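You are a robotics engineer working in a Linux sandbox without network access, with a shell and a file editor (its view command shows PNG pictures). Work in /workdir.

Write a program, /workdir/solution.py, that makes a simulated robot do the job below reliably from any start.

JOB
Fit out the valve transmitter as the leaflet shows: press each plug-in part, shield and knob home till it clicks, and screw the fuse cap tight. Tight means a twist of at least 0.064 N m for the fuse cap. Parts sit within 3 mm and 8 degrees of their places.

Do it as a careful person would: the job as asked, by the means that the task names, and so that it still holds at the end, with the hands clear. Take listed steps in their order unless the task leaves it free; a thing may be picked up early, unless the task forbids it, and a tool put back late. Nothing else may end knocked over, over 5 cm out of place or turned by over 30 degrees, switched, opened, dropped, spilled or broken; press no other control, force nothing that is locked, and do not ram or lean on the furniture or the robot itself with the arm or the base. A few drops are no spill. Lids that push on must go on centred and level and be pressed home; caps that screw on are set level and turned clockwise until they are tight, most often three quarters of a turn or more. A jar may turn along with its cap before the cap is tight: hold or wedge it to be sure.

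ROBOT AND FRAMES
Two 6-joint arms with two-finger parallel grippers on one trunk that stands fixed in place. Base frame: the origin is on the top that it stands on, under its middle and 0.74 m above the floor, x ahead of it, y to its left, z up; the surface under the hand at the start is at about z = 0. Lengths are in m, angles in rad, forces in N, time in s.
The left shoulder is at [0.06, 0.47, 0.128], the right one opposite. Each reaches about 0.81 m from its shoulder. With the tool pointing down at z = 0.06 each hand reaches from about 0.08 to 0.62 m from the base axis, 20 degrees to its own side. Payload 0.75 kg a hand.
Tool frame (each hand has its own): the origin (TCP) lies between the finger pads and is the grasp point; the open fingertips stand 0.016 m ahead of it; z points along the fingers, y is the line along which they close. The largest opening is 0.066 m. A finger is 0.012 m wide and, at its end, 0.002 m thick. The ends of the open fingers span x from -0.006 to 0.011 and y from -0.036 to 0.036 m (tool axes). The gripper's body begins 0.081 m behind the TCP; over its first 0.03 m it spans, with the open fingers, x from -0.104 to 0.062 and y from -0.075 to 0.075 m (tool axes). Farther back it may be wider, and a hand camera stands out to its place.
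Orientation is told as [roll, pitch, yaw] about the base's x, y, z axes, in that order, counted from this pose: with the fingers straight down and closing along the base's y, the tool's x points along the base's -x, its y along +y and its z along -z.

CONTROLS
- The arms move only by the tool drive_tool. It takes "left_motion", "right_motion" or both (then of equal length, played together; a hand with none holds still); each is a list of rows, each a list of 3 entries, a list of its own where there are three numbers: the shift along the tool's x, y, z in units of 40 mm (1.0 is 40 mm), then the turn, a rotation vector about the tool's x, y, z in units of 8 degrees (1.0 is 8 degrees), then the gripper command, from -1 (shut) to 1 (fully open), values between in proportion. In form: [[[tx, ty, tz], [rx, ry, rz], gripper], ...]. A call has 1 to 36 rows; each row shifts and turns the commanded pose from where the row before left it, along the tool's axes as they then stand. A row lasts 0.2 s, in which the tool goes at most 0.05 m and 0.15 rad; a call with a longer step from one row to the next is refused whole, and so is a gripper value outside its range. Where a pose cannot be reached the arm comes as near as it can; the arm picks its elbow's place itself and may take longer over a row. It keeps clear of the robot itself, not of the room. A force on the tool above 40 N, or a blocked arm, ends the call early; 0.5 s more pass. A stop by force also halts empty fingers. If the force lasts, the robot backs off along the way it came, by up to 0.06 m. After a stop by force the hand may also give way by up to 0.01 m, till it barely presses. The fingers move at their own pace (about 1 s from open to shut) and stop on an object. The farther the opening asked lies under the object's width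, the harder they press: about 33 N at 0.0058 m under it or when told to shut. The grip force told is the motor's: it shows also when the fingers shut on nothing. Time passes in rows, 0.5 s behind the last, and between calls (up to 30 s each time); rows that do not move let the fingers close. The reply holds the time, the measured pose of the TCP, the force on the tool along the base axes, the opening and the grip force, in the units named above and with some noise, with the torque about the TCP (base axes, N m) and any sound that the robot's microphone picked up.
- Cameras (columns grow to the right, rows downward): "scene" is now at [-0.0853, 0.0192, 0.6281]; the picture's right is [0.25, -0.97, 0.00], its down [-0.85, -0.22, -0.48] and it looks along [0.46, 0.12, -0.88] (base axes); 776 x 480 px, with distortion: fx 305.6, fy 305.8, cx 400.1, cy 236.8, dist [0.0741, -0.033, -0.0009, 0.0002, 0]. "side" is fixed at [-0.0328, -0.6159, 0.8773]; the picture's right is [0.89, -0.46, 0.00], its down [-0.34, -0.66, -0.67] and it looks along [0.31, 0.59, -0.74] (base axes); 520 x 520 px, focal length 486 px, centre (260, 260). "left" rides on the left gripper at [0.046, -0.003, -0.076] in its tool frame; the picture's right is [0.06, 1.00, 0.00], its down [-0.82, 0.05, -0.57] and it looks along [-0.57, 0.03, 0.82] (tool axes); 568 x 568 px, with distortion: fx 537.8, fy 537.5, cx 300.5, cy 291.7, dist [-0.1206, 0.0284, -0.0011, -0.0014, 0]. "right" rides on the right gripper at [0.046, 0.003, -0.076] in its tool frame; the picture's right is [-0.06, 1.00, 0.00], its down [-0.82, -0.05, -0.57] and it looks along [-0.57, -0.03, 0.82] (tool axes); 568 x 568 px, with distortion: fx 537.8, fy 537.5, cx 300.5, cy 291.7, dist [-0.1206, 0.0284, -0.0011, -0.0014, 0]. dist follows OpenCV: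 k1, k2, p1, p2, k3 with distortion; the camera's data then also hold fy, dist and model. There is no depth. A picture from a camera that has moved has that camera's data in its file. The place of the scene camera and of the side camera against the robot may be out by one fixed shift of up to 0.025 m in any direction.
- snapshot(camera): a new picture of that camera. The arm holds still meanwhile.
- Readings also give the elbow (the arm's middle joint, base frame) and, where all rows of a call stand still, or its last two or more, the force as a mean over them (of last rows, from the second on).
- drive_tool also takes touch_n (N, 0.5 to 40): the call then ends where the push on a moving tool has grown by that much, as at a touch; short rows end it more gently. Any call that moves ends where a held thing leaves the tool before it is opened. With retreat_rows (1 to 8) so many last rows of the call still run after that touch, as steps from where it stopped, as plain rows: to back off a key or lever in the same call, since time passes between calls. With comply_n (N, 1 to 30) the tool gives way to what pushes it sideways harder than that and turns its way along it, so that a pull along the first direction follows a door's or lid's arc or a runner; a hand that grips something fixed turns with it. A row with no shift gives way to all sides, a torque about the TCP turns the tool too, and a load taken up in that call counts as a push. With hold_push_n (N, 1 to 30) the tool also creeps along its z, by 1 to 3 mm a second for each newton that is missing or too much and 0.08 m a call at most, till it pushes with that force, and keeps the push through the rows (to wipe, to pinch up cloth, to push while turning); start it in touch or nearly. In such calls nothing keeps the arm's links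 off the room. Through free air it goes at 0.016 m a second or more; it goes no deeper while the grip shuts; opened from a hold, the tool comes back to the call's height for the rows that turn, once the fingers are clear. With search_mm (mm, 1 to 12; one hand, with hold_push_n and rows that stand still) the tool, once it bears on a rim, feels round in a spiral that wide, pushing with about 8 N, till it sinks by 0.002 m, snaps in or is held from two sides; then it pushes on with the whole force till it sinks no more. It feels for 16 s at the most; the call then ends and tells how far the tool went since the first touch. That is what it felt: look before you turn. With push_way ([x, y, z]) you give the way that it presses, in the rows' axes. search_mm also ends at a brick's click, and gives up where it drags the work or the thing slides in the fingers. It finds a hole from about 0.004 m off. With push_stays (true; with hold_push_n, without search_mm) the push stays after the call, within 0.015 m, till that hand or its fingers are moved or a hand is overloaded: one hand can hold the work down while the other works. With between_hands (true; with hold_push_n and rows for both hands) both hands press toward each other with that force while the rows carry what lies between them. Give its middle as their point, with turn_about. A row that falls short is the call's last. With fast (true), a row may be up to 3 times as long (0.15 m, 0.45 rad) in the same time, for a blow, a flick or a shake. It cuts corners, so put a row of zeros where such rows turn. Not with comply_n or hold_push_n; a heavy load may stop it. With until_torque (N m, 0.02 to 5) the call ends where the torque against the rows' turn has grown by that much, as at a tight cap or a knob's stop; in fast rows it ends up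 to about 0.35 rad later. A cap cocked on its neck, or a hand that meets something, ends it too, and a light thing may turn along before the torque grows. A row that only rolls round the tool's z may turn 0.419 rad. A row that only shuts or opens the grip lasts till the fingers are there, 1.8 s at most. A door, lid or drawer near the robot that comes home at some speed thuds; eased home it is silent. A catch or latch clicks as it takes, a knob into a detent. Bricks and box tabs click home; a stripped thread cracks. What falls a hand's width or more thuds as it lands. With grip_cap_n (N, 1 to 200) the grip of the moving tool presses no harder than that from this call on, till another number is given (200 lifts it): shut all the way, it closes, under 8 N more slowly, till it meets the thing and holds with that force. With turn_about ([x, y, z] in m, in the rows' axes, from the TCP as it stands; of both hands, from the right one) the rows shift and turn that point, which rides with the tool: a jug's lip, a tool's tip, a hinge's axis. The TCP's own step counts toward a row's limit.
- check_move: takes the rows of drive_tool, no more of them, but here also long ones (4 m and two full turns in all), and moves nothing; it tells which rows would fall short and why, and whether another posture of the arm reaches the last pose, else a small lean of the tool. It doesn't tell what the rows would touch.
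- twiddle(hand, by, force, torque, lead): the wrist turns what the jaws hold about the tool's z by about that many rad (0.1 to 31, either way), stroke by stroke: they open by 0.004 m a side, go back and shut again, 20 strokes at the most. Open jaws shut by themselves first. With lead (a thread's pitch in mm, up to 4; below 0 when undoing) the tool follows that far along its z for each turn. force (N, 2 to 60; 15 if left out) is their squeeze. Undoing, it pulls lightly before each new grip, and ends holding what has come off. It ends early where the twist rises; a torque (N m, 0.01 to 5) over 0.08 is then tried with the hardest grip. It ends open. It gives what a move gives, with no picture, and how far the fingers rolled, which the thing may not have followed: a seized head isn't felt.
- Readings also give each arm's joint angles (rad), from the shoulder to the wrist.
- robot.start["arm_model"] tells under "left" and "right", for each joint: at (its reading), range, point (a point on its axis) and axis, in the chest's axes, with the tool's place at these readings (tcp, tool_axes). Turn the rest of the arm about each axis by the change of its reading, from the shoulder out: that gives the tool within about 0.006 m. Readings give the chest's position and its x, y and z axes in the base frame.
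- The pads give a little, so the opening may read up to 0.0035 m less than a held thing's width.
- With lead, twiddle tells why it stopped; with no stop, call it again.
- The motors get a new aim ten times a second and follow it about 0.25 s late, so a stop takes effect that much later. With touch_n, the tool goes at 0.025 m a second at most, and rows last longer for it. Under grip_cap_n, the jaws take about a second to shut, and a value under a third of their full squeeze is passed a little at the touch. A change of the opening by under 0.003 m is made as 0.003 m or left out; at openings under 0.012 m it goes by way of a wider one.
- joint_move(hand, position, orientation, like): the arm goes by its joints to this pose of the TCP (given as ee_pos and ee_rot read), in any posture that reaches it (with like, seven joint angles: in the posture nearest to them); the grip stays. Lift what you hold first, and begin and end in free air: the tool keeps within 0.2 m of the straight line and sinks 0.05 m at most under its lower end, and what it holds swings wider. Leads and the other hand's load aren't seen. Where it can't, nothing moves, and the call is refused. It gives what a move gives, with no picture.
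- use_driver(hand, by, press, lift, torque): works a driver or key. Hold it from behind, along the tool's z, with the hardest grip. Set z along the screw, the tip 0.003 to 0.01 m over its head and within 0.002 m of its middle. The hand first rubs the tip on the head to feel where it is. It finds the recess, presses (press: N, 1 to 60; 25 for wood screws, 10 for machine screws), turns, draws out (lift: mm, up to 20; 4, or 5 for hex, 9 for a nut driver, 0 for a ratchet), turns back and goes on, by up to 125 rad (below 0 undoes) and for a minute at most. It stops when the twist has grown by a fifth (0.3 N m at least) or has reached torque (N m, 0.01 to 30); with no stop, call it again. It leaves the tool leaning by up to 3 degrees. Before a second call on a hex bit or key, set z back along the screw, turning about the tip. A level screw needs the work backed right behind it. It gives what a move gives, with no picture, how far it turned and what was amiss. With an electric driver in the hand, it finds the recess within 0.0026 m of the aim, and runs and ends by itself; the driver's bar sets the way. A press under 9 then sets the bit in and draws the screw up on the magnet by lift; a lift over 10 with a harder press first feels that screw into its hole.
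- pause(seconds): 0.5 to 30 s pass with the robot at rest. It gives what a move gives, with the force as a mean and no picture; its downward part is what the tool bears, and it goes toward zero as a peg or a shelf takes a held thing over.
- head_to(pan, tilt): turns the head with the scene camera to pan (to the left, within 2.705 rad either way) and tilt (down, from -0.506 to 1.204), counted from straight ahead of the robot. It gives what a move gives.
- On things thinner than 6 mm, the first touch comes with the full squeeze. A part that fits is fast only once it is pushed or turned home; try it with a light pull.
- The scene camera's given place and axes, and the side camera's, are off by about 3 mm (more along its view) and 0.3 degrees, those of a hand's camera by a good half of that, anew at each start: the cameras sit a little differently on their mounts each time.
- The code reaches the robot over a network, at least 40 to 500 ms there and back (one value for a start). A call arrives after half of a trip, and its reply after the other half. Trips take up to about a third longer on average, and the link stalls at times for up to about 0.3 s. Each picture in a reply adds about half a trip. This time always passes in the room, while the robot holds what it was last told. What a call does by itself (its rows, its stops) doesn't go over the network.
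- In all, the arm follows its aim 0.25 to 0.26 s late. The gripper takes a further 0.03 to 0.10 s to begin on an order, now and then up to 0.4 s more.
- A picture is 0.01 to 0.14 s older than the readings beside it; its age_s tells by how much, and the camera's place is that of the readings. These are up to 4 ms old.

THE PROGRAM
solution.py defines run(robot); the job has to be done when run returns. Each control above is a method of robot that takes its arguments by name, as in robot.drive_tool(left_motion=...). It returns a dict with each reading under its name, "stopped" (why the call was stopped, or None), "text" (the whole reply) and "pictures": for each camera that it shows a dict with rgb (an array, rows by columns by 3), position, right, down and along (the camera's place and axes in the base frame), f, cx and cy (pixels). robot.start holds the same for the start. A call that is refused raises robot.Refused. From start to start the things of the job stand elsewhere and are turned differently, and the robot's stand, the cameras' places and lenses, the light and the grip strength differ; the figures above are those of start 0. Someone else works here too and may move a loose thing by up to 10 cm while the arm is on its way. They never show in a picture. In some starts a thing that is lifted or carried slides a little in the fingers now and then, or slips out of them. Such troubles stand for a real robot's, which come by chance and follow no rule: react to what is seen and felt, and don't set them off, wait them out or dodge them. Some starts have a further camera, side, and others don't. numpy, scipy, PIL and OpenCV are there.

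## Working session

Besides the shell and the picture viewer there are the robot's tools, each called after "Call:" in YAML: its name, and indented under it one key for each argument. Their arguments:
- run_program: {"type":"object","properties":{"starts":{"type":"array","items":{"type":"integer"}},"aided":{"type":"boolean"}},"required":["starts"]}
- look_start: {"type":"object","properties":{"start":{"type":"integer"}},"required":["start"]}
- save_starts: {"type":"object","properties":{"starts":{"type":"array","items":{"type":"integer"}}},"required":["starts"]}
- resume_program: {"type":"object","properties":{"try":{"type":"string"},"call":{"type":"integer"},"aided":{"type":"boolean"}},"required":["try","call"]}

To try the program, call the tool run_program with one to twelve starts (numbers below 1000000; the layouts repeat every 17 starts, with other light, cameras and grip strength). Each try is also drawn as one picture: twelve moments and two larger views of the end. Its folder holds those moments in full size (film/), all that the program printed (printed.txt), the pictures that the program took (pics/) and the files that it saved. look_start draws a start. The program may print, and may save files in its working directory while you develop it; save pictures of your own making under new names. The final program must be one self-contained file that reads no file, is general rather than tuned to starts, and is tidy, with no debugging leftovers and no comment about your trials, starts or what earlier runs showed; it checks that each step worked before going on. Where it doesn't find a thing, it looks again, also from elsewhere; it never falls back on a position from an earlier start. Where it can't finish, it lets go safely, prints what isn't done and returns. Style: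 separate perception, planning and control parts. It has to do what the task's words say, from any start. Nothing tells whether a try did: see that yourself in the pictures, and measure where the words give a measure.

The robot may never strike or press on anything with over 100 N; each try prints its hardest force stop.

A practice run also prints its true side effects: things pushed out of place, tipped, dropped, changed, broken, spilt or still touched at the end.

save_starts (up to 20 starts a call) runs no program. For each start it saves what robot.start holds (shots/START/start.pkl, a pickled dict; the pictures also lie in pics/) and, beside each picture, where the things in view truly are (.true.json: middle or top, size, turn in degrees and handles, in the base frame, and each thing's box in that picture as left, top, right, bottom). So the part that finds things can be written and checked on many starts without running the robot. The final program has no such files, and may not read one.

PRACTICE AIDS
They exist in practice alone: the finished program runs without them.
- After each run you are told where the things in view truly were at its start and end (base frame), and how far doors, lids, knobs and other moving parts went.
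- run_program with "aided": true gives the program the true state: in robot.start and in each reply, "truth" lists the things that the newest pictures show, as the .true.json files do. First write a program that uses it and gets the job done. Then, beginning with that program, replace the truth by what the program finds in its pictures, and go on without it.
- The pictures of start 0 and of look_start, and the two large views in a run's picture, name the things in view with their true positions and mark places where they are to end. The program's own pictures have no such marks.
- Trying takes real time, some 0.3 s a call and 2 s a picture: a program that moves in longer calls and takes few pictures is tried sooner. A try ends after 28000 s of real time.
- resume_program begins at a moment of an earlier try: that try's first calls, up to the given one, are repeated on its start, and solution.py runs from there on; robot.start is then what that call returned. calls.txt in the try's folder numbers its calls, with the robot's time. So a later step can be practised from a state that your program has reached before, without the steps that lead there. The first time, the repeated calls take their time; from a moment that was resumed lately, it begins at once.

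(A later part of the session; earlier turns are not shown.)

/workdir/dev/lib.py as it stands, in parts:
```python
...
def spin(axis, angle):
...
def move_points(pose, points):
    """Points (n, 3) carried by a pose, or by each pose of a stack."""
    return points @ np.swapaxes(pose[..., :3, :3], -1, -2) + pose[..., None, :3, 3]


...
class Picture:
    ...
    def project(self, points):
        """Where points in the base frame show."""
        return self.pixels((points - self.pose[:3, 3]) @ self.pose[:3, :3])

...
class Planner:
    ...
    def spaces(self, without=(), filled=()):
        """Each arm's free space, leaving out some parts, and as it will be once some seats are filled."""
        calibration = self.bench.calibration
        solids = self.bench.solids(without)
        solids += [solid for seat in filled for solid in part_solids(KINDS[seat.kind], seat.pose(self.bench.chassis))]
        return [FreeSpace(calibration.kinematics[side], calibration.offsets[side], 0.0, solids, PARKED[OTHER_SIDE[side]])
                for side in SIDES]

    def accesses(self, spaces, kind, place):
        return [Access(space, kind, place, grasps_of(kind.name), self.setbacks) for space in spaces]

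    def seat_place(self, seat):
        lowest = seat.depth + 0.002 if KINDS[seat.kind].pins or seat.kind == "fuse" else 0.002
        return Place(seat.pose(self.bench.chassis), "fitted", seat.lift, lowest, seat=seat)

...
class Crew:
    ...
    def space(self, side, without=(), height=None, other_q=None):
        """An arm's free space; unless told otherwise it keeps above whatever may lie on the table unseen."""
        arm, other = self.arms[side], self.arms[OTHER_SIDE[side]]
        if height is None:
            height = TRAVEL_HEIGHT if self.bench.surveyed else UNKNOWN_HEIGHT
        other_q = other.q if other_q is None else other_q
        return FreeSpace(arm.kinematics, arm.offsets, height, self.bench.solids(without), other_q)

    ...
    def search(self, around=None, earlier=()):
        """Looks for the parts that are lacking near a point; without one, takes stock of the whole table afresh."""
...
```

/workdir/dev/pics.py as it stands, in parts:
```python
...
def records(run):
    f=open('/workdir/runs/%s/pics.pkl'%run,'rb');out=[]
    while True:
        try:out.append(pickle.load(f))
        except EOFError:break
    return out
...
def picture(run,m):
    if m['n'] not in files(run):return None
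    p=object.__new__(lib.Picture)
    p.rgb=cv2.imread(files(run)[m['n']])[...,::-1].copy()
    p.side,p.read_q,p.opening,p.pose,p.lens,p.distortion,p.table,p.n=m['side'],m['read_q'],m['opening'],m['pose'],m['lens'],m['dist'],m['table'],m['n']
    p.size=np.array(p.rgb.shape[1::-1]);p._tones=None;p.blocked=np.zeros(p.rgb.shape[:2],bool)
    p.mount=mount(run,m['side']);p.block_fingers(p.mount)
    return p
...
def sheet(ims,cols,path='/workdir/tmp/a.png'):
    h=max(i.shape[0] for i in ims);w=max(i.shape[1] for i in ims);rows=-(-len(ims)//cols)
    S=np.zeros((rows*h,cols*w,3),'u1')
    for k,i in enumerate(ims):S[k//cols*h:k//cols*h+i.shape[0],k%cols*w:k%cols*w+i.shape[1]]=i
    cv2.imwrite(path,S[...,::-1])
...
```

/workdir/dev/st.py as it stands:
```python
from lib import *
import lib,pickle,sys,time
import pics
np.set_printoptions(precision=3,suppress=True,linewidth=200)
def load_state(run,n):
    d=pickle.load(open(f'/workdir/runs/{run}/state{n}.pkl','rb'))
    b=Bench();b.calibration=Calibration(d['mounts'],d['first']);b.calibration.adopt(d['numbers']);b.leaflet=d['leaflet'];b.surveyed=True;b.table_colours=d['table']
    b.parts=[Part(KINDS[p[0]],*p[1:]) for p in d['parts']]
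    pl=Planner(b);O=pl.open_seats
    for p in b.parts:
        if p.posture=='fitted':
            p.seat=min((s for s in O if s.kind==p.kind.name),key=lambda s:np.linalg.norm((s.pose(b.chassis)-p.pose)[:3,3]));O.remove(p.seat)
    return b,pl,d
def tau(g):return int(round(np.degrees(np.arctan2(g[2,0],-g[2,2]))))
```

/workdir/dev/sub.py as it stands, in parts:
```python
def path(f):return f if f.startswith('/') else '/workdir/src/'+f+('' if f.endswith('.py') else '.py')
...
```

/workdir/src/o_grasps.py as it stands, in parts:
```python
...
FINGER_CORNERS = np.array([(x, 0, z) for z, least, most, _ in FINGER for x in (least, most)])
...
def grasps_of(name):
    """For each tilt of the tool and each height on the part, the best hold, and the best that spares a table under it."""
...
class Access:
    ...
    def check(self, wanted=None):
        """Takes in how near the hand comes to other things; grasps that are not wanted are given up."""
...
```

View /workdir/tmp/a.png

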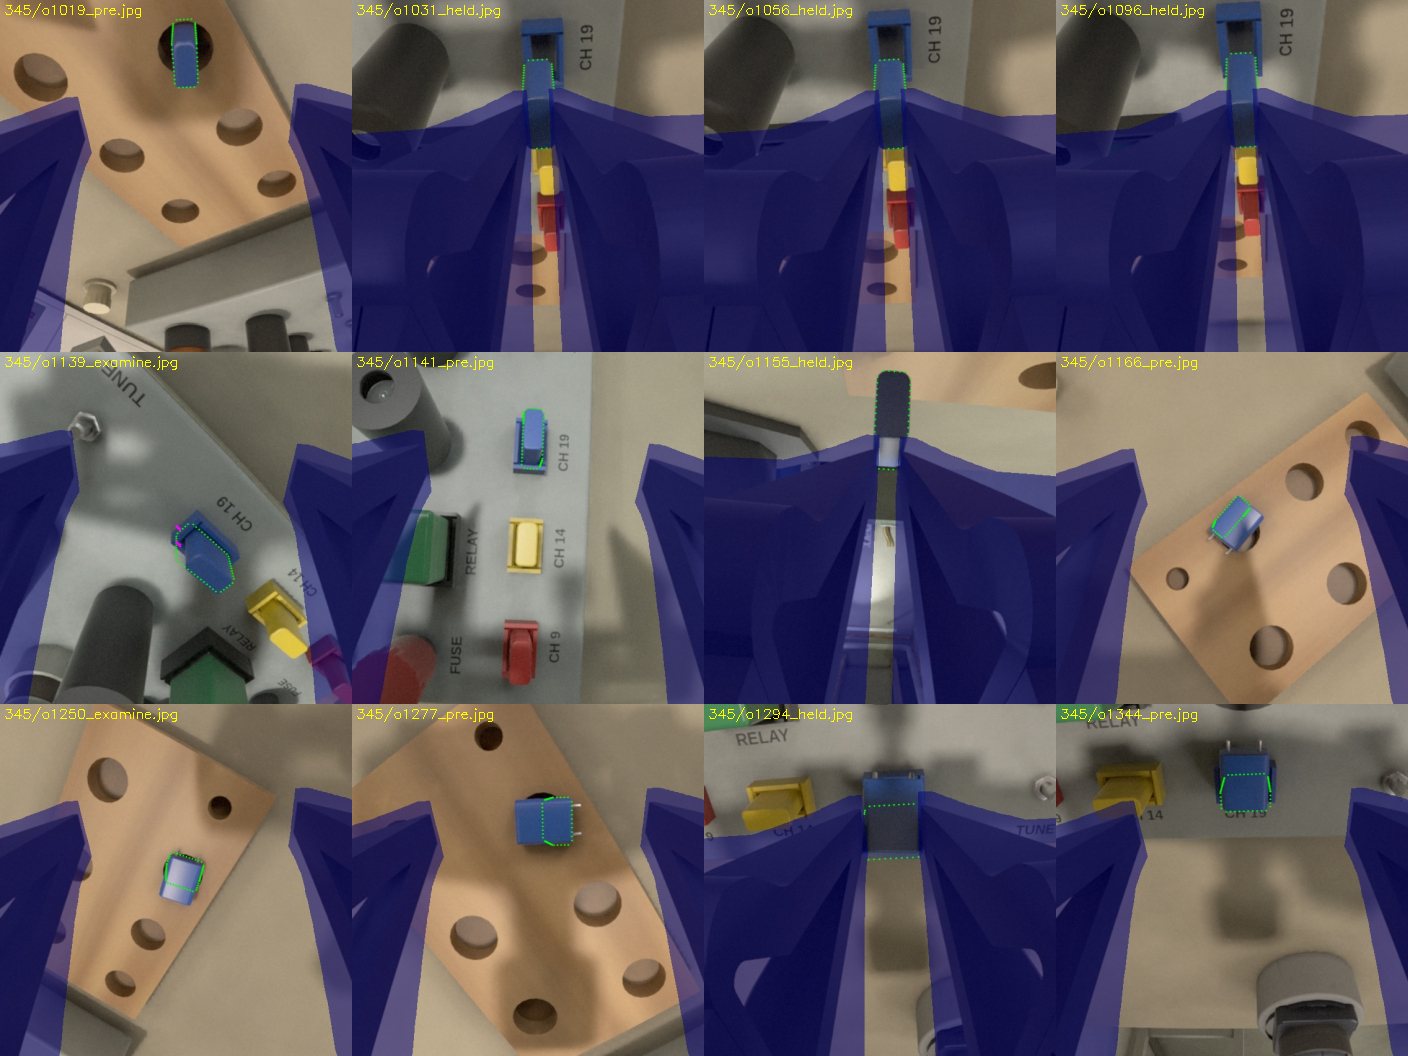

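```bash
cd /workdir && cat > dev/xt.py <<'E'
import sys,re,numpy as np
def vec(s):return np.array([float(x) for x in re.search(r'\[([^\]]*)\]',s).group(1).split()])
pat=sys.argv[1]
for d in sys.argv[2:]:
    mv=None;S=[];out=[]
    for l in open(d+'/out.txt'):
        if l.startswith('MOVE'):
            mv=l if re.search(pat,l) and '-> fitted' in l else None;S=[];pre=None;ev=0;ch=None;T=''
        if not mv:continue
        if 'in hand' in l:ev=float(l.split()[2])
        if ' chassis' in l:ch=l.split(']')[0].split('[')[1],l.split()[-1]
        if 'hover' in l:hv=vec(l);S=[]
        if ' sink' in l:S.append((int(l.split()[1]),vec(l)))
        if 'OUTCOME' in l and S:
            m=re.search(r't=\S+ (\w+) \w* ?(lying|racked|standing).*(left|right) tau (-?\d+)',mv);op=mv.split('cost')[1].split()[2]
            print(d[5:8],d.split('start')[1],m.group(1)[:3],m.group(2)[:3],m.group(3)[0],'tau',m.group(4),'op',op[:2],'ev %.2f'%ev,l.split()[1][:5],'hov %.1f %.1f'%tuple(hv[:2]),'end %.1f %.1f %.1f'%tuple(S[-1][1][:3]),'F',S[-1][0],'n',ch[1])
E
python dev/xt.py crystal runs/043_start* runs/047_start* runs/053_start* | grep -v "047 135 red\|053 345 blu"
```

```text
043 121 red rac r tau 20 op 25 ev 0.39 home hov -0.5 0.1 end 0.2 -0.2 0.4 F 12 n 79
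043 121 yel rac r tau -10 op 25 ev 0.47 home hov -0.3 -0.9 end -0.4 0.1 0.8 F 15 n 87
043 121 blu rac r tau -10 op 25 ev 0.47 home hov -0.1 0.4 end -0.6 0.5 0.4 F 12 n 51
043 125 red rac r tau -30 op 25 ev 0.52 home hov 0.1 0.5 end 0.2 -0.6 1.1 F 15 n 53
043 125 yel rac r tau -25 op 25 ev 0.45 home hov 0.1 0.7 end 0.0 0.8 5.6 F 9 n 83
043 125 blu rac r tau -10 op 25 ev 0.51 home hov -0.0 0.2 end 0.3 0.5 0.9 F 12 n 59
043 129 red rac r tau -25 op 25 ev 0.41 home hov 0.1 0.3 end 0.2 0.1 1.1 F 12 n 55
043 129 yel rac r tau -10 op 25 ev 0.46 home hov 0.2 0.1 end -0.1 -0.2 1.8 F 9 n 88
043 129 blu rac r tau -10 op 25 ev 0.45 home hov -0.3 0.0 end -0.4 0.3 0.7 F 15 n 55
043 130 red rac r tau 20 op 25 ev 0.42 home hov -0.4 0.8 end -0.2 -0.3 0.3 F 12 n 29
043 130 yel rac r tau -10 op 25 ev 0.46 home hov -0.6 -0.8 end -0.5 0.0 1.2 F 9 n 91
043 130 blu rac r tau -10 op 25 ev 0.45 home hov 0.0 0.2 end -0.3 0.1 0.8 F 15 n 42
043 131 red rac r tau -25 op 25 ev 0.43 home hov 0.1 0.7 end -0.0 -0.8 1.1 F 12 n 58
043 131 yel rac r tau -10 op 25 ev 0.43 home hov -0.1 -0.1 end 0.0 0.2 1.0 F 12 n 88
043 131 blu rac r tau -10 op 25 ev 0.38 home hov 0.2 0.2 end -0.2 -0.0 0.7 F 12 n 51
043 132 red rac r tau -25 op 25 ev 0.46 home hov -0.0 0.6 end -0.6 0.0 0.8 F 12 n 51
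043 132 yel rac r tau -10 op 25 ev 0.46 home hov 0.3 0.4 end -0.1 0.3 0.7 F 12 n 86
043 132 blu rac r tau 5 op 25 ev 0.33 home hov -0.2 0.2 end 0.3 -0.6 1.2 F 12 n 61
047 119 red lyi l tau 35 op 35 ev 0.49 home hov -0.2 0.0 end -0.6 0.0 1.4 F 9 n 85
047 119 yel rac r tau -25 op 25 ev 0.50 home hov -0.5 0.2 end -0.2 -0.2 0.8 F 15 n 75
047 119 blu rac r tau -10 op 25 ev 0.45 home hov 0.1 0.7 end -0.2 -0.4 0.8 F 9 n 53
047 134 red rac r tau 20 op 25 ev 0.31 home hov 0.1 0.1 end 0.5 -0.6 1.1 F 12 n 84
047 134 yel rac r tau -10 op 25 ev 0.49 block hov 0.5 -0.2 end 0.3 1.1 5.5 F 9 n 86
047 134 yel rac r tau -10 op 25 ev 0.49 home hov 0.0 0.8 end -0.7 0.5 0.5 F 12 n 89
047 134 blu rac r tau -10 op 25 ev 0.51 home hov -0.2 -0.3 end -0.5 0.8 0.2 F 12 n 58
047 135 yel lyi l tau 35 op 35 ev 0.40 home hov -0.1 -0.5 end -0.1 -0.1 -1.0 F 12 n 86
047 135 blu rac r tau -10 op 25 ev 0.51 home hov 0.8 0.3 end 0.2 0.5 0.8 F 9 n 52
047 137 red rac r tau 20 op 25 ev 0.40 home hov 0.3 -0.8 end 0.4 -1.0 0.5 F 6 n 77
047 137 yel rac r tau -10 op 25 ev 0.42 home hov 0.2 0.1 end -0.3 0.7 1.3 F 9 n 86
047 137 blu rac r tau -10 op 25 ev 0.48 home hov 0.5 0.4 end 0.2 0.9 0.5 F 12 n 48
047 139 red rac r tau -25 op 25 ev 0.39 home hov -0.5 -0.5 end -0.5 0.1 0.2 F 12 n 52
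047 139 yel rac r tau -10 op 25 ev 0.46 home hov 0.6 0.4 end -0.3 0.0 0.6 F 12 n 88
047 139 blu rac r tau 5 op 25 ev 0.28 home hov -0.6 -0.3 end 0.2 -0.2 0.6 F 12 n 55
047 140 red rac r tau -35 op 25 ev 0.53 home hov -0.0 -0.0 end -0.3 0.8 0.9 F 15 n 39
047 140 yel rac r tau -25 op 25 ev 0.45 home hov 0.5 0.9 end -0.2 0.2 0.9 F 9 n 76
047 140 blu rac r tau -10 op 25 ev 0.42 home hov 0.1 0.1 end -0.4 0.6 0.6 F 12 n 53
047 143 red rac r tau 20 op 25 ev 0.32 home hov 0.2 -0.7 end -0.2 -0.6 1.8 F 12 n 87
047 143 yel rac r tau -10 op 25 ev 0.30 block hov -0.6 0.5 end -0.2 1.7 5.2 F 9 n 91
047 143 yel rac r tau -10 op 25 ev 0.26 block hov -0.2 0.5 end -0.6 1.1 5.0 F 12 n 86
047 143 yel rac r tau -10 op 25 ev 0.32 home hov 0.0 0.3 end 0.3 -1.3 3.9 F 9 n 85
047 143 blu rac r tau -10 op 25 ev 0.43 home hov -0.2 0.0 end -0.1 -0.1 1.6 F 15 n 59
053 342 red rac r tau 20 op 25 ev 0.34 home hov -0.4 0.6 end -0.3 -1.1 0.3 F 12 n 75
053 342 yel rac r tau -10 op 25 ev 0.47 home hov 0.7 0.4 end -0.3 -0.1 1.3 F 9 n 89
053 342 blu rac r tau -10 op 25 ev 0.46 home hov -0.5 0.6 end -0.1 0.6 0.6 F 6 n 52
053 345 red rac r tau -30 op 25 ev 0.46 home hov 0.1 0.4 end 0.3 0.4 0.7 F 12 n 48
053 345 yel rac r tau -25 op 25 ev 0.39 home hov 0.5 0.9 end 0.1 -0.3 1.2 F 15 n 85
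053 346 red rac r tau -30 op 25 ev 0.54 home hov -0.3 0.1 end -0.0 -0.9 1.1 F 12 n 50
053 346 yel rac r tau -25 op 25 ev 0.48 home hov -0.8 -0.1 end 0.1 -0.4 0.8 F 9 n 84
053 346 blu rac r tau -10 op 25 ev 0.48 home hov 0.1 0.8 end 0.0 0.2 0.9 F 9 n 54
053 348 red rac r tau -25 op 25 ev 0.43 block hov 0.3 0.4 end 0.4 0.2 6.0 F 9 n 52
053 348 red rac r tau -25 op 25 ev 0.42 home hov 0.6 0.2 end -0.0 -0.5 1.3 F 12 n 53
053 348 yel rac r tau -10 op 25 ev 0.40 home hov 0.4 -0.5 end -0.2 0.0 1.6 F 9 n 89
053 348 blu rac r tau -10 op 25 ev 0.48 home hov 0.6 -0.3 end -0.0 0.2 0.6 F 12 n 58
053 349 red rac r tau -30 op 25 ev 0.53 block hov -0.6 0.9 end 0.2 2.0 6.9 F 9 n 46
053 349 red rac r tau -30 op 25 ev 0.52 home hov -0.4 -0.2 end 0.2 -0.7 0.9 F 9 n 49
053 349 yel rac r tau -25 op 25 ev 0.46 home hov 0.1 0.9 end -0.4 -0.0 1.0 F 15 n 85
053 349 blu rac r tau -10 op 25 ev 0.45 home hov 0.1 0.2 end 0.1 0.7 1.6 F 9 n 55
053 350 red rac r tau -25 op 25 ev 0.44 block hov 0.1 0.9 end -0.3 2.0 7.3 F 9 n 56
053 350 red rac r tau -25 op 25 ev 0.52 home hov 0.5 -0.2 end 0.3 -0.5 1.3 F 12 n 53
053 350 yel rac r tau -10 op 25 ev 0.49 home hov 0.6 0.7 end 0.3 0.0 1.8 F 9 n 87
053 350 blu rac r tau -10 op 25 ev 0.43 home hov -0.6 -0.9 end 0.4 0.2 1.5 F 12 n 54
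053 351 red rac r tau 20 op 25 ev 0.44 home hov -0.0 -0.3 end 0.3 0.3 -0.1 F 12 n 89
053 351 yel rac r tau -10 op 25 ev 0.43 home hov 0.7 0.3 end 0.4 -0.1 0.7 F 6 n 88
053 351 blu rac r tau -10 op 25 ev 0.49 home hov 0.0 0.2 end -0.3 0.2 0.3 F 12 n 55
053 354 red rac r tau -30 op 25 ev 0.53 home hov 0.3 0.3 end 0.1 0.1 1.1 F 15 n 35
053 354 yel rac r tau -25 op 25 ev 0.46 home hov 0.1 -0.1 end -0.2 -0.3 1.3 F 15 n 76
053 354 blu rac r tau -10 op 25 ev 0.46 home hov 0.3 0.3 end 0.3 1.0 1.1 F 12 n 60
```

```bash
cd /workdir && sed -n 1,125p src/o_grasps.py | grep -v '^$' | sed -n '4,200p' | awk '/^def grasps_of/,/^def presses_of/'; sed -n 125,197p src/o_grasps.py; grep -n "crystal" src/e_parts.py
```

```text
def grasps_of(name):
    """For each tilt of the tool and each height on the part, the best hold, and the best that spares a table under it."""
    kind, rows = KINDS[name], []
    heights = np.arange(-12, kind.height + 14, max(2.5, kind.height / 10))
    x, z = np.meshgrid(np.arange(-18, 18.1), heights)
    for way, width in enumerate(HOLDS[name][2][:1 if kind.half[X] == kind.half[Y] else 2]):
        for tilt in np.arange(-145, 146, 5) * DEG:
            poses = shift(x.ravel() * MM, 0, z.ravel() * MM) @ spin(Y, tilt) @ FINGERS_DOWN
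            costs, off_axis = hold_costs(kind, kind.half[way], poses)
            for ledge in part_solids(kind, np.eye(4))[1:]:
                costs[ledge.distance(move_points(poses, FINGER_CORNERS + (0, width / 2 * MM, 0))).min(1) < 0.004] = np.inf
            merits = (costs + 0.25 * off_axis).reshape(x.shape)
            beyond = (-np.sign(tilt + 1e-9) * move_points(poses, FINGER_CORNERS)[..., X] / MM).max(1)
            sparing = np.where(beyond.reshape(x.shape) < kind.half[way] - 1.5, merits, np.inf)
            chosen = {row * x.shape[1] + table[row].argmin() for table in (merits, sparing)
                      for row in range(len(heights)) if table[row].min() < 5.5}
            rows += [(spin(Z, way * np.pi / 2) @ poses[i], width * MM, costs[i] + 0.1 * off_axis[i],
                      0.15 * off_axis[i] + 0.3 * (tilt / (60 * DEG)) ** 2) for i in sorted(chosen)]
    return Grasps(*(np.array(column) for column in zip(*rows)))
def fingertip_poses():
    """Tool poses, tilted by various amounts, with the lowest edge of the fingertips at the origin; and the tilts."""
    tilts = np.arange(-50, 51, 10) * DEG
    poses = spin(Y, tilts) @ FINGERS_DOWN
    tips = np.array([(0, 0, FINGER[0, 0]), (FINGER[0, 2], 0, FINGER[0, 0])])
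    touching = np.where(tilts[:, None] == 0, tips.mean(0), tips[move_points(poses, tips)[..., Z].argmin(1)])
    return poses @ shift(*-touching.T), tilts
def presses_of(kind):
    """Somewhere that a part is, or may be put."""
    pose: np.ndarray
    posture: str
    lift: float = 0.0           # how far the part has to rise to be free
    lowest: float = -1.0        # the least height on the part that the fingers may reach down to
    cost: float = 0.0
    slant: float = 0.1          # how far from level the fingers may close
    seat: Seat = None


@dataclass
class Stance:
    """An arm at a part: the part's pose, turned about its axis to suit, and how to come and go."""
    pose: np.ndarray
    opening: float
    rise: float
    way: np.ndarray     # the shift for each unit of height: straight up, unless that leads too near the arm's foot

    def raised(self, tool, height=None):
        return shift(*self.way * (self.rise if height is None else height)) @ tool


class Access:
    """For each grasp, what it costs one arm to be at a part in some place; hopeful until `check` is called."""

    def __init__(self, space, kind, place, grasps, setbacks=()):
        self.space, self.grasps, self.checked = space, grasps, False
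        self.turned = place.pose @ like_turns(kind, place.posture == "lying")
        closing, pointing = (grasps.poses[:, :3, axis] @ self.turned[:, Z, :3].T for axis in (Y, Z))
        corners = move_points(grasps.poses, FINGER_CORNERS)
        usable = (np.abs(closing) < place.slant) & (pointing < 0.05) & (corners[..., Z].min(1) > place.lowest)[:, None]
        self.grasp, self.turn = np.nonzero(usable)
        tools = self.turned[self.turn] @ grasps.poses[self.grasp]
        top = max(solid.pose[Z, 3] + solid.extent[Z] for solid in part_solids(kind, place.pose))
        tips = move_points(tools, FINGER_CORNERS[:6])[..., Z].min(1, initial=np.inf)
        self.rises = np.maximum(top - tips + 0.012, max(place.lift + 0.016, LEAST_RISE))
        outward, level = (tools[:, :3, 3] - SHOULDER[space.side]) * (1, 1, 0), unit(np.cross(tools[:, :3, Y], UP))
        lean = np.clip((0.17 - np.linalg.norm(outward, axis=1)) / 0.05, 0, 0.8) * (level * unit(outward)).sum(1)
        self.ways = UP + lean[:, None] * level
        self.q = space.kinematics.joints(tools)
        above = space.kinematics.joints(shift(*self.ways.T * self.rises) @ tools)
        room = np.minimum(space.joint_room(self.q), space.joint_room(above))
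        if lean.any():
            room = np.minimum(room, 12 * np.minimum(space.guard_gap(above), space.guard_gap((self.q + above) / 2)))
        q = np.nan_to_num(self.q, nan=1.0)
        costs = 0.1 / np.maximum(room, 1e-3) + 8 * closing[usable] ** 2 + 0.15 * q[:, 3] ** 2 + 0.03 * q[:, 5] ** 2
        costs += 0.3 / np.maximum(q[:, 2] - 0.2, 0.05) ** 2 + setback_costs(space.side, tools, setbacks)
        self.choices = np.where(room > 0.025, costs, np.inf)
        self.openings = np.zeros(len(costs))
        self.costs = self.least(self.choices + 0.6)

    def least(self, choices):
        costs = np.full(len(self.grasps.costs), np.inf)
        np.minimum.at(costs, self.grasp, choices)
        return costs

    def check(self, wanted=None):
        """Takes in how near the hand comes to other things; grasps that are not wanted are given up."""
        left = np.isfinite(self.choices) & (True if wanted is None else wanted[self.grasp])
        tightness = np.full(len(left), np.inf)
        widths = self.grasps.widths[self.grasp]
        for width, (spare, penalty) in itertools.product(np.unique(widths), ((0.016, 0), (0.008, 1), (0.005, 3))):
            index = np.flatnonzero(left & (widths == width))
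            gap, tip_gap = self.space.gaps(self.q[index], width + spare)
            cost = np.where((gap > LEAST_GAP) & (tip_gap > LEAST_GAP), penalty + 0.008 / np.maximum(gap, 1e-4), np.inf)
            self.openings[index[cost < tightness[index]]] = width + spare
            tightness[index] = np.minimum(tightness[index], cost)
            left[index] = (cost > penalty + 2.5) & (gap > -0.006) & (tip_gap > -0.003)
        self.choices = self.choices + tightness
        self.costs, self.checked = self.least(self.choices), True

    def stance(self, grasp):
        best = np.where(self.grasp == grasp, self.choices, np.inf).argmin()
98:    relay, crystal = can_outline(14, 14, 37, 7), can_outline(4.5, 9.5, 24)
99:    crystal_pins = marks_on(crystal, [(0, side * y) for side in (-1, 1) for y in (5.5, 6.7)], 4)
112:    kinds += [Kind(name + " crystal", (4.5, 9.5), 24, 4, False, True, crystal, [(4, 20, colour)], crystal_pins)
195:HOLDS |= {name + " crystal": (1, 23, (19, 9)) for name in CRYSTAL_COLOURS}
198:           "relay": (37, 12), "knob": (21, 12)} | {name + " crystal": (24, 0) for name in CRYSTAL_COLOURS}
238:    seats += [inside(colour + " crystal", socket) for colour, socket in CRYSTAL_SOCKETS.items()]
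```

```bash
cd /workdir && sed -i 's/^        if .OUTCOME. in l and S:/        if "OUTCOME" in l and S and len(pat)>8:print(d.split("start")[1],mv.split()[3][:3],l.split()[1][:4],"%.1f,%.1f,%.1f"%tuple(hv[:3]),*["|%d %.1f,%.1f,%.1f"%(f,*v[:3]) for f,v in S])\n        elif "OUTCOME" in l and S:/' dev/xt.py && python dev/xt.py "crystal rac" runs/047_start1{34,43} runs/053_start34{2,6,8,9} runs/053_start350
```

```text
134 red home 0.1,0.1,8.2 |0 -0.4,-0.3,2.8 |0 -0.1,-0.6,2.6 |3 -0.1,-0.8,2.4 |6 0.4,-0.9,2.1 |9 0.6,-0.6,2.1 |12 0.5,-0.6,1.1
134 yel bloc 0.5,-0.2,10.0 |0 0.4,0.7,5.9 |0 0.6,1.1,5.9 |3 0.5,1.3,5.7 |6 0.5,1.3,5.7 |9 0.3,1.1,5.5
134 yel home 0.0,0.8,8.9 |0 0.2,1.2,6.6 |0 0.5,1.1,6.5 |3 -0.3,-0.6,1.9 |3 -0.1,0.7,1.6 |6 -0.0,0.9,1.4 |9 -0.1,0.9,1.4 |12 -0.7,0.5,0.5
134 blu home -0.2,-0.3,10.9 |0 -0.8,-0.2,6.3 |0 -0.3,0.2,2.0 |0 -0.3,0.6,1.6 |3 -0.4,0.8,1.5 |6 -0.3,1.0,1.3 |9 -0.4,1.0,1.2 |12 -0.5,0.8,0.2
143 red home 0.2,-0.7,10.5 |0 -0.3,-0.9,6.5 |0 -0.1,-0.2,7.1 |3 0.1,-0.1,3.0 |3 0.0,-0.2,3.0 |6 -0.2,-0.6,2.8 |9 -0.1,-0.5,2.9 |12 -0.2,-0.6,1.8
143 yel bloc -0.6,0.5,9.8 |0 -0.2,1.7,5.7 |0 -0.4,1.7,6.2 |3 -0.2,1.7,5.3 |6 -0.2,1.7,5.2 |9 -0.2,1.7,5.2
143 yel bloc -0.2,0.5,9.8 |0 -0.2,0.9,5.4 |0 -0.6,1.1,7.7 |3 -0.6,1.0,5.4 |3 -0.5,1.1,5.3 |6 -0.5,1.3,5.0 |9 -0.5,1.4,5.0 |12 -0.6,1.1,5.0
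143 yel home 0.0,0.3,9.5 |0 0.6,0.2,9.2 |3 0.6,0.1,9.2 |6 0.8,-0.4,8.6 |9 0.3,-1.3,3.9
143 blu home -0.2,0.0,11.1 |0 -0.0,-0.2,5.3 |0 -0.1,0.1,2.8 |0 0.1,0.2,2.6 |3 0.1,0.2,2.5 |6 0.1,0.2,2.5 |9 0.1,0.1,2.5 |12 0.1,0.1,2.4 |15 -0.1,-0.1,1.6
342 red home -0.4,0.6,12.2 |0 -0.1,-0.2,7.0 |0 -1.0,-1.4,7.1 |3 0.1,0.3,2.7 |3 -0.3,-1.1,2.4 |6 0.2,-0.1,1.6 |9 -0.2,-0.8,1.1 |12 -0.3,-1.1,0.3
342 yel home 0.7,0.4,9.5 |0 0.2,0.8,8.9 |3 0.5,0.5,6.8 |3 0.5,0.5,6.7 |6 -0.3,-0.9,2.6 |6 -0.1,-0.3,2.3 |9 -0.3,-0.1,1.3
342 blu home -0.5,0.6,11.4 |0 -0.7,0.4,7.3 |0 0.3,1.0,6.4 |3 0.2,0.8,6.1 |6 -0.7,-0.6,2.0 |6 -0.1,0.6,0.6
346 red home -0.3,0.1,10.1 |0 0.5,0.7,6.5 |0 0.2,0.7,7.7 |3 0.8,0.4,6.6 |3 0.8,0.4,6.6 |6 0.7,0.3,6.5 |9 -0.4,-1.2,2.1 |9 -0.1,-0.5,2.1 |12 -0.0,-0.9,1.1
346 yel home -0.8,-0.1,10.2 |0 -0.8,0.5,5.9 |0 -0.7,0.5,5.9 |3 -0.6,0.5,5.9 |6 -0.5,0.4,5.9 |9 -0.7,-1.0,1.7 |9 0.1,-0.4,0.8
346 blu home 0.1,0.8,9.6 |0 0.7,1.3,6.6 |0 0.9,1.3,6.5 |3 0.3,0.5,5.7 |6 0.4,-0.4,2.0 |6 0.5,0.4,1.6 |9 0.0,0.2,0.9
348 red bloc 0.3,0.4,9.7 |0 0.6,-0.1,6.3 |0 0.4,0.3,6.0 |3 0.4,0.3,6.0 |6 0.3,0.3,6.1 |9 0.4,0.2,6.0
348 red home 0.6,0.2,9.1 |0 -0.4,1.0,6.6 |0 -0.3,1.0,6.5 |3 -0.2,0.9,6.5 |6 -0.2,0.9,6.4 |9 -0.6,-0.8,2.4 |9 -0.6,-0.7,2.3 |12 -0.0,-0.5,1.3
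348 yel home 0.4,-0.5,10.5 |0 0.2,0.3,7.4 |0 0.8,0.9,7.1 |3 0.7,0.8,7.0 |6 0.7,0.7,7.0 |9 -0.1,-0.5,2.7 |9 -0.2,0.0,1.6
348 blu home 0.6,-0.3,10.4 |0 0.2,0.2,4.2 |0 0.1,0.2,2.2 |0 0.3,0.5,2.1 |3 0.3,0.7,1.9 |6 0.3,0.7,1.9 |9 0.4,0.8,1.9 |12 -0.0,0.2,0.6
349 red bloc -0.6,0.9,10.5 |0 -0.4,0.7,6.7 |0 0.5,2.3,7.1 |3 0.5,2.3,7.1 |6 0.3,2.3,7.0 |9 0.2,2.0,6.9
349 red home -0.4,-0.2,8.4 |0 0.3,0.3,6.1 |0 0.1,0.2,6.0 |3 -0.0,0.3,5.9 |6 -0.3,-0.8,2.2 |6 -0.0,-0.1,2.0 |9 0.2,-0.7,0.9
349 yel home 0.1,0.9,10.4 |0 -0.6,1.4,6.7 |0 -0.4,1.3,6.6 |3 -0.4,-0.3,3.4 |3 0.0,0.4,2.1 |3 0.0,0.5,2.1 |6 -0.0,0.6,2.0 |9 -0.2,0.4,2.0 |12 -0.3,0.4,1.9 |15 -0.4,-0.0,1.0
349 blu home 0.1,0.2,8.8 |0 -0.4,0.4,3.0 |0 -0.1,0.5,2.4 |3 -0.1,0.6,2.3 |6 -0.1,0.7,2.2 |9 0.1,0.7,1.6
350 red bloc 0.1,0.9,10.2 |0 0.1,2.6,6.9 |0 0.1,2.7,6.9 |3 -0.2,2.1,7.3 |6 -0.2,2.1,7.3 |9 -0.3,2.0,7.3
350 red home 0.5,-0.2,10.0 |0 0.4,0.3,6.1 |0 0.5,0.3,6.0 |3 0.5,0.2,5.9 |6 -0.1,-0.7,2.4 |6 0.0,-0.4,2.4 |9 0.1,-0.1,2.2 |12 0.3,-0.5,1.3
350 yel home 0.6,0.7,9.6 |0 0.6,0.7,7.1 |0 0.6,0.6,7.0 |3 0.5,0.4,6.8 |6 0.5,-0.6,2.8 |6 0.5,0.0,2.5 |9 0.3,0.0,1.8
350 blu home -0.6,-0.9,9.5 |0 0.5,0.2,2.6 |0 0.6,0.3,2.5 |3 0.6,0.4,2.4 |6 0.6,0.4,2.3 |9 0.5,0.4,2.3 |12 0.4,0.2,1.5
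```

```bash
cd /workdir && export OMP_NUM_THREADS=1 OPENBLAS_NUM_THREADS=1 && sed -n 1,48p src/o_grasps.py; cat > tmp/t91.py <<'E'
import sys;sys.path.insert(0,'dev')
from st import *
g=grasps_of('blue crystal')
for run,n in (('053_start345',16),('053_start350',14)):
    b,pl,d=load_state(run,n)
    seat=pl.open_seats[0];part=[p for p in b.parts if p.kind.name==seat.kind][0]
    acc=pl.accesses(pl.spaces([part]),part.kind,pl.seat_place(seat))
    for a in acc:
        a.check();c=a.costs+g.costs+g.press_costs
        for w in (0.009,0.019):
            idx=[i for i in np.argsort(c) if abs(g.widths[i]-w)<1e-4 and np.isfinite(c[i])]
            seen=set()
            for i in idx:
                z=move_points(g.poses[i],FINGER_CORNERS)[:,2].min()*1e3
                if int(z/2.5) in seen:continue
                seen.add(int(z/2.5))
                G=spin(Z,-np.pi/2*(w<.01))@g.poses[i]
                if len(seen)<5:print(run[-3:],a.space.side,w,'tilt',tau(G),G[:3,3]*1e3,'tip z %.1f'%z,'access %.2f hold %.2f press %.2f'%(a.costs[i],g.costs[i],g.press_costs[i]))
E
python tmp/t91.py
```

```text
# ======================================================================
# Planning: how to hold a part
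# ======================================================================

FINGER_CORNERS = np.array([(x, 0, z) for z, least, most, _ in FINGER for x in (least, most)])
LEAST_GAP = 0.0008
LEAST_RISE = 0.036
# How a fingertip may be set beside a part, least and most: its height as a share of the part's, the gap between them,
# how far it is off the line of the push, and the tool's turn, roll and tilt.
TOUCH_RANGE = np.array([(0.3, 0.002, -0.3, -np.pi, -0.7, -1.0), (0.85, 0.008, 0.3, np.pi, 0.7, 1.0)])


def pad_points(step=0.001, border=0.0015):
    """Points on the part of a finger's face that can be relied on to hold."""
    heights = np.arange(FINGER[0, 0] - border, -0.012, -step)
    least, most = (np.interp(-heights, -FINGER[:, 0], FINGER[:, column]) for column in (1, 2))
    return np.array([(x, 0, z) for z, a, b in zip(heights, least, most) for x in np.arange(a + border, b - border, step)])


PAD = pad_points()


@dataclass
class Grasps:
    """Ways to hold a kind of part: tool poses in its frame, the width held and how badly each one holds."""
    poses: np.ndarray
    widths: np.ndarray
    costs: np.ndarray
    press_costs: np.ndarray     # how badly it suits pressing the part home


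def hold_costs(kind, across, poses):
    """How badly the pads hold in each tool pose, and how far they are off the axis; across is the half width there."""
    bottom, top, _ = HOLDS[kind.name]
    pads = move_points(poses, PAD) / MM
    touch = (np.abs(pads[..., X]) < (1.0 if kind.is_round else across - 1)) & (pads[..., Z] > bottom) & (pads[..., Z] < top)
    count = touch.sum(1) + 1e-9
    centre = (pads * touch[..., None]).sum(1) / count[:, None]
    lever = (np.linalg.norm(pads - centre[:, None], axis=2) * touch).sum(1) / count
    costs = 6 / np.clip(lever, 0.1, 4.5) + 0.02 * np.abs(centre[:, Z] - 0.6 * kind.height)
    return np.where(lever > 1.2, costs, np.inf), np.abs(centre[:, X])


@functools.cache
def grasps_of(name):
    """For each tilt of the tool and each height on the part, the best hold, and the best that spares a table under it."""
345 left 0.009 tilt -25 [-1.  -0.  30.5] tip z 11.4 access 1.70 hold 1.43 press 0.05
345 left 0.009 tilt -25 [-1. -0. 33.] tip z 13.9 access 1.48 hold 1.67 press 0.07
345 left 0.009 tilt -10 [ 1.  0. 33.] tip z 15.3 access 1.73 hold 1.58 press 0.01
345 left 0.009 tilt -10 [ 1.   0.  35.5] tip z 17.8 access 1.60 hold 1.73 press 0.03
345 left 0.019 tilt -5 [ 5.  0. 28.] tip z 11.1 access 2.07 hold 1.84 press 0.01
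345 left 0.019 tilt -15 [ 3.  0. 28.] tip z 9.7 access 2.12 hold 1.76 press 0.03
345 left 0.019 tilt -10 [ 4.   0.  30.5] tip z 12.8 access 1.79 hold 2.13 press 0.02
345 left 0.019 tilt -10 [ 4.  0. 33.] tip z 15.3 access 1.58 hold 2.61 press 0.03
345 right 0.009 tilt -25 [-1.  -0.  30.5] tip z 11.4 access 2.12 hold 1.43 press 0.05
345 right 0.009 tilt -25 [-1. -0. 33.] tip z 13.9 access 1.90 hold 1.67 press 0.07
345 right 0.009 tilt -20 [ 0.  0. 28.] tip z 9.2 access 2.52 hold 1.41 press 0.04
345 right 0.009 tilt -10 [ 1.  0. 33.] tip z 15.3 access 2.47 hold 1.58 press 0.01
345 right 0.019 tilt -5 [ 5.  0. 28.] tip z 11.1 access 3.26 hold 1.84 press 0.01
345 right 0.019 tilt -5 [ 5.   0.  30.5] tip z 13.6 access 3.01 hold 2.17 press 0.00
345 right 0.019 tilt 0 [ 1.   0.  25.5] tip z 9.5 access 3.65 hold 1.62 press 0.01
345 right 0.019 tilt -5 [ 1.  0. 33.] tip z 16.1 access 2.84 hold 2.68 press 0.02
350 left 0.009 tilt -10 [ 1.   0.  30.5] tip z 12.8 access 1.59 hold 1.43 press 0.02
350 left 0.009 tilt -25 [-1.  -0.  30.5] tip z 11.4 access 1.58 hold 1.43 press 0.05
350 left 0.009 tilt 5 [ 3.   0.  35.5] tip z 19.0 access 1.40 hold 1.66 press 0.01
350 left 0.009 tilt -10 [ 1.  0. 33.] tip z 15.3 access 1.51 hold 1.58 press 0.01
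350 left 0.019 tilt 5 [ 0.  0. 28.] tip z 11.5 access 1.63 hold 1.89 press 0.01
350 left 0.019 tilt 0 [ 1.   0.  25.5] tip z 9.5 access 1.94 hold 1.62 press 0.01
350 left 0.019 tilt 5 [ 0.   0.  30.5] tip z 14.0 access 1.38 hold 2.24 press 0.02
350 left 0.019 tilt 5 [ 0.  0. 33.] tip z 16.5 access 1.20 hold 2.68 press 0.02
350 right 0.009 tilt -25 [-1.  -0.  30.5] tip z 11.4 access 2.13 hold 1.43 press 0.05
350 right 0.009 tilt -25 [-1. -0. 33.] tip z 13.9 access 1.89 hold 1.67 press 0.07
350 right 0.009 tilt -25 [ 0.   0.  35.5] tip z 16.4 access 1.79 hold 2.21 press 0.09
350 right 0.009 tilt -20 [ 0.  0. 28.] tip z 9.2 access 2.71 hold 1.41 press 0.04
```

```bash
cd /workdir && for k in coil "output" cooler small shield relay "fuse [lsr]" "fuse cap" knob; do echo "== $k: $(python dev/xt.py "$k" runs/043_start* runs/047_start* runs/053_start* | awk '{for(i=1;i<=NF;i++)if($i~/^(home|block|silen|astra|stopp)/)c[$i]++}END{for(k in c)printf "%s %d; ",k,c[k]}')"; done 2>&1; for k in coil output cooler small shield relay knob; do python dev/xt.py "$k" runs/047_start* runs/053_start* | grep -v home | grep -v "shi.*silen" | cut -d' ' -f2,3,5,7,12-; done 2>&1 | head -60
```

```text
== coil: silen 1; block 6; home 23; 
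== output: home 46; 
== cooler: block 1; home 45; 
== small: block 7; home 66; 
== shield: silen 34; block 4; home 65; 
== relay: silen 1; block 7; home 22; 
== fuse [lsr]: home 22; 
== fuse cap: block 1; home 22; 
== knob: block 1; home 40; 
135 coi l -75 block hov 0.4 -0.4 end 0.1 -0.5 12.5 F 6 n 0
135 coi l -75 block hov -0.4 -0.1 end -0.0 -0.3 12.4 F 9 n 0
342 coi l -75 block hov 0.2 -0.4 end 0.8 0.1 10.3 F 6 n 0
342 coi l -75 block hov -0.2 -0.2 end 1.3 -0.2 9.6 F 9 n 0
348 coi l -80 block hov 0.7 0.6 end 0.8 0.4 11.1 F 6 n 0
348 coi l -80 block hov -0.4 0.4 end 1.5 0.5 10.3 F 9 n 0
348 sma r 40 block hov -0.6 0.4 end -0.2 0.1 8.4 F 6 n 184
348 sma r 40 block hov -0.1 -0.0 end -0.2 -0.2 9.0 F 9 n 179
348 sma r 40 block hov -1.3 -0.3 end -1.8 -0.6 9.6 F 9 n 179
348 sma r 40 block hov -0.3 -0.3 end 0.5 -0.3 9.0 F 9 n 177
348 sma r 40 block hov -2.4 0.2 end -2.6 0.3 16.2 F 9 n 178
348 sma r 40 block hov 1.9 -0.2 end 1.3 -0.3 9.9 F 9 n 172
139 shi r 40 block hov -0.6 0.4 end -3.4 0.1 17.0 F 3 n 181
354 shi r 40 block hov 0.6 0.6 end -2.5 0.7 17.5 F 3 n 203
139 rel l 40 block hov -0.1 0.2 end 0.1 0.0 4.2 F 15 n 140
342 rel l 50 block hov 0.0 -0.2 end -0.0 -0.1 4.3 F 15 n 131
345 rel l 35 block hov 0.1 0.3 end 0.4 0.4 4.4 F 15 n 114
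346 rel l 35 block hov 0.1 -0.0 end 0.2 -0.2 4.2 F 15 n 124
354 rel l 35 block hov 1.0 0.4 end 1.5 1.9 9.1 F 15 n 119
354 rel l 35 block hov 0.7 0.4 end 2.4 -0.2 4.6 F 18 n 121
354 rel l 35 silen hov 0.4 0.4 end 5.2 0.2 0.6 F 24 n 135
```

```bash
cd /workdir && R=runs/053_start345; python - <<'E'
import sys,cv2,numpy as np,pickle
sys.path.insert(0,'dev')
from st import *
run='053_start345';ims=[]
for m,tag,W,name,T in pics.records(run):
    if tag in('askew','examine') and m['n']>1100 or m['n'] in (1252,1260,1262,1264,1281):
        p=pics.picture(run,m);mid=(W[0]@(0,0,.012,1))[:3]
        print(m['n'],tag,mid*1e3,'tilt %.0f'%np.degrees(np.arccos(W[0][2,2])),'xz %.2f'%W[0][2,0]) if m['n'] in(1126,1139,1216,1237,1250,1252,1279) else 0
        if m['n']>1200:
            u=p.project(mid[None])[0].astype(int);im=np.pad(cv2.imread(f'runs/{run}/o{m["n"]:04d}_{tag}.jpg'),((80,80),(80,80),(0,0)))
            u=np.clip(u,0,567);c=im[u[1]+10:u[1]+150,u[0]+10:u[0]+150];c=cv2.resize(c,None,fx=1.4,fy=1.4);cv2.putText(c,'%d %s'%(m['n'],tag),(2,12),0,.45,(0,255,255));ims.append(c[...,::-1])
pics.sheet(ims,7)
E
grep -n "def is_upright" -A3 src/e_parts.py; awk '/^def best_pictures/,/^def [a-z_]*\(.*XX/' src/i_detect.py | head -12; awk '/^def likeness/,/^def right_way/' src/i_detect.py | head -30
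```

```text
1126 askew [233.134  56.381  66.353] tilt 96 xz -0.17
1126 examine [234.655  55.971  68.165] tilt 94 xz 0.04
1139 examine [234.655  55.971  68.165] tilt 94 xz 0.04
1216 askew [ 229.894 -257.032   17.832] tilt 37 xz -0.60
1237 askew [ 225.949 -260.787   26.555] tilt 33 xz -0.01
1250 examine [ 230.918 -260.568   16.137] tilt 48 xz -0.74
1252 pre [ 231.082 -260.674   16.364] tilt 49 xz 0.76
1279 examine [ 232.88  -260.98    17.734] tilt 43 xz -0.68
178:    def is_upright(self):
179-        return abs(self.pose[Z, Z]) > 0.7
180-
181-    def solids(self):
def best_pictures(pictures, point, screens, count):
    """The pictures that show a point best."""
    showing = [p for p in pictures if p.shows(p.project(point), 25) and (inverse(p.pose) @ np.r_[point, 1])[Z] > 0.03
               and not screened(point[None], p.pose[:3, 3], screens)[0]]
    return sorted(showing, key=lambda p: np.linalg.norm(p.pose[:3, 3] - point))[:count]


def outline_match(kind, pictures, poses, screens):
    """How well a part's edges are borne out, with those of every direction in every picture having their say."""
    found = [edge_evidence(picture, kind.outline, pose, screens) for picture, pose in zip(pictures, poses)]
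    groups = [evidence[ways // 2 == way] for evidence, ways in found for way in range(4) if (ways // 2 == way).sum() >= 3]
    if not groups:
def likeness(kind, pictures, poses, screens):
    """How well a part matches the pictures, each with its own pose of the part; about 1 for a part in plain view."""
    colours = [seen_colours(picture, kind, pose, screens) for picture, pose in zip(pictures, poses)]
    matches = []
    for index, (_, _, colour) in enumerate(kind.colours):
        found = [row[index] for row in colours if not np.isnan(row[index, 0])]
        matches.append(colour_match(np.median(found, 0), colour) if found else 0.4)
    return float(outline_match(kind, pictures, poses, screens) * np.mean(matches) ** 0.5 / USUAL_MATCH.get(kind.name, 0.62))


def appraise(part, pictures, screens, widths=(2.5, 1.6, 1)):
    """Refines the pose of a part on the table, and scores how well it matches."""
    pictures = best_pictures(pictures, part.middle, screens, 5)
    part.pose, seen = fit_views(pictures, part.kind.outline, part.pose, resting_prior(part), widths, screens)
    part.score = likeness(part.kind, pictures, seen, screens)
    return part


def slid_to(part, pose):
    """Where a part comes by sliding and turning on the table, as near to a pose as that goes."""
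    middle = shift(*part.middle)
    change = to_vector(inverse(middle) @ pose @ inverse(part.pose) @ middle)
    return middle @ shift(*change[:2]) @ spin(Z, change[5]) @ inverse(middle) @ part.pose


def slid_guesses(picture, part, screens, reach=0.012, count=3):
    """The likeliest poses of a part that may have slid and turned on the table."""
    maps, middle = edge_maps(picture, 3), shift(*part.middle)
    steps = np.arange(-reach, reach + 1e-6, 0.001)
    slides = np.stack(np.meshgrid(steps, steps, 0), -1).reshape(-1, 3)
```

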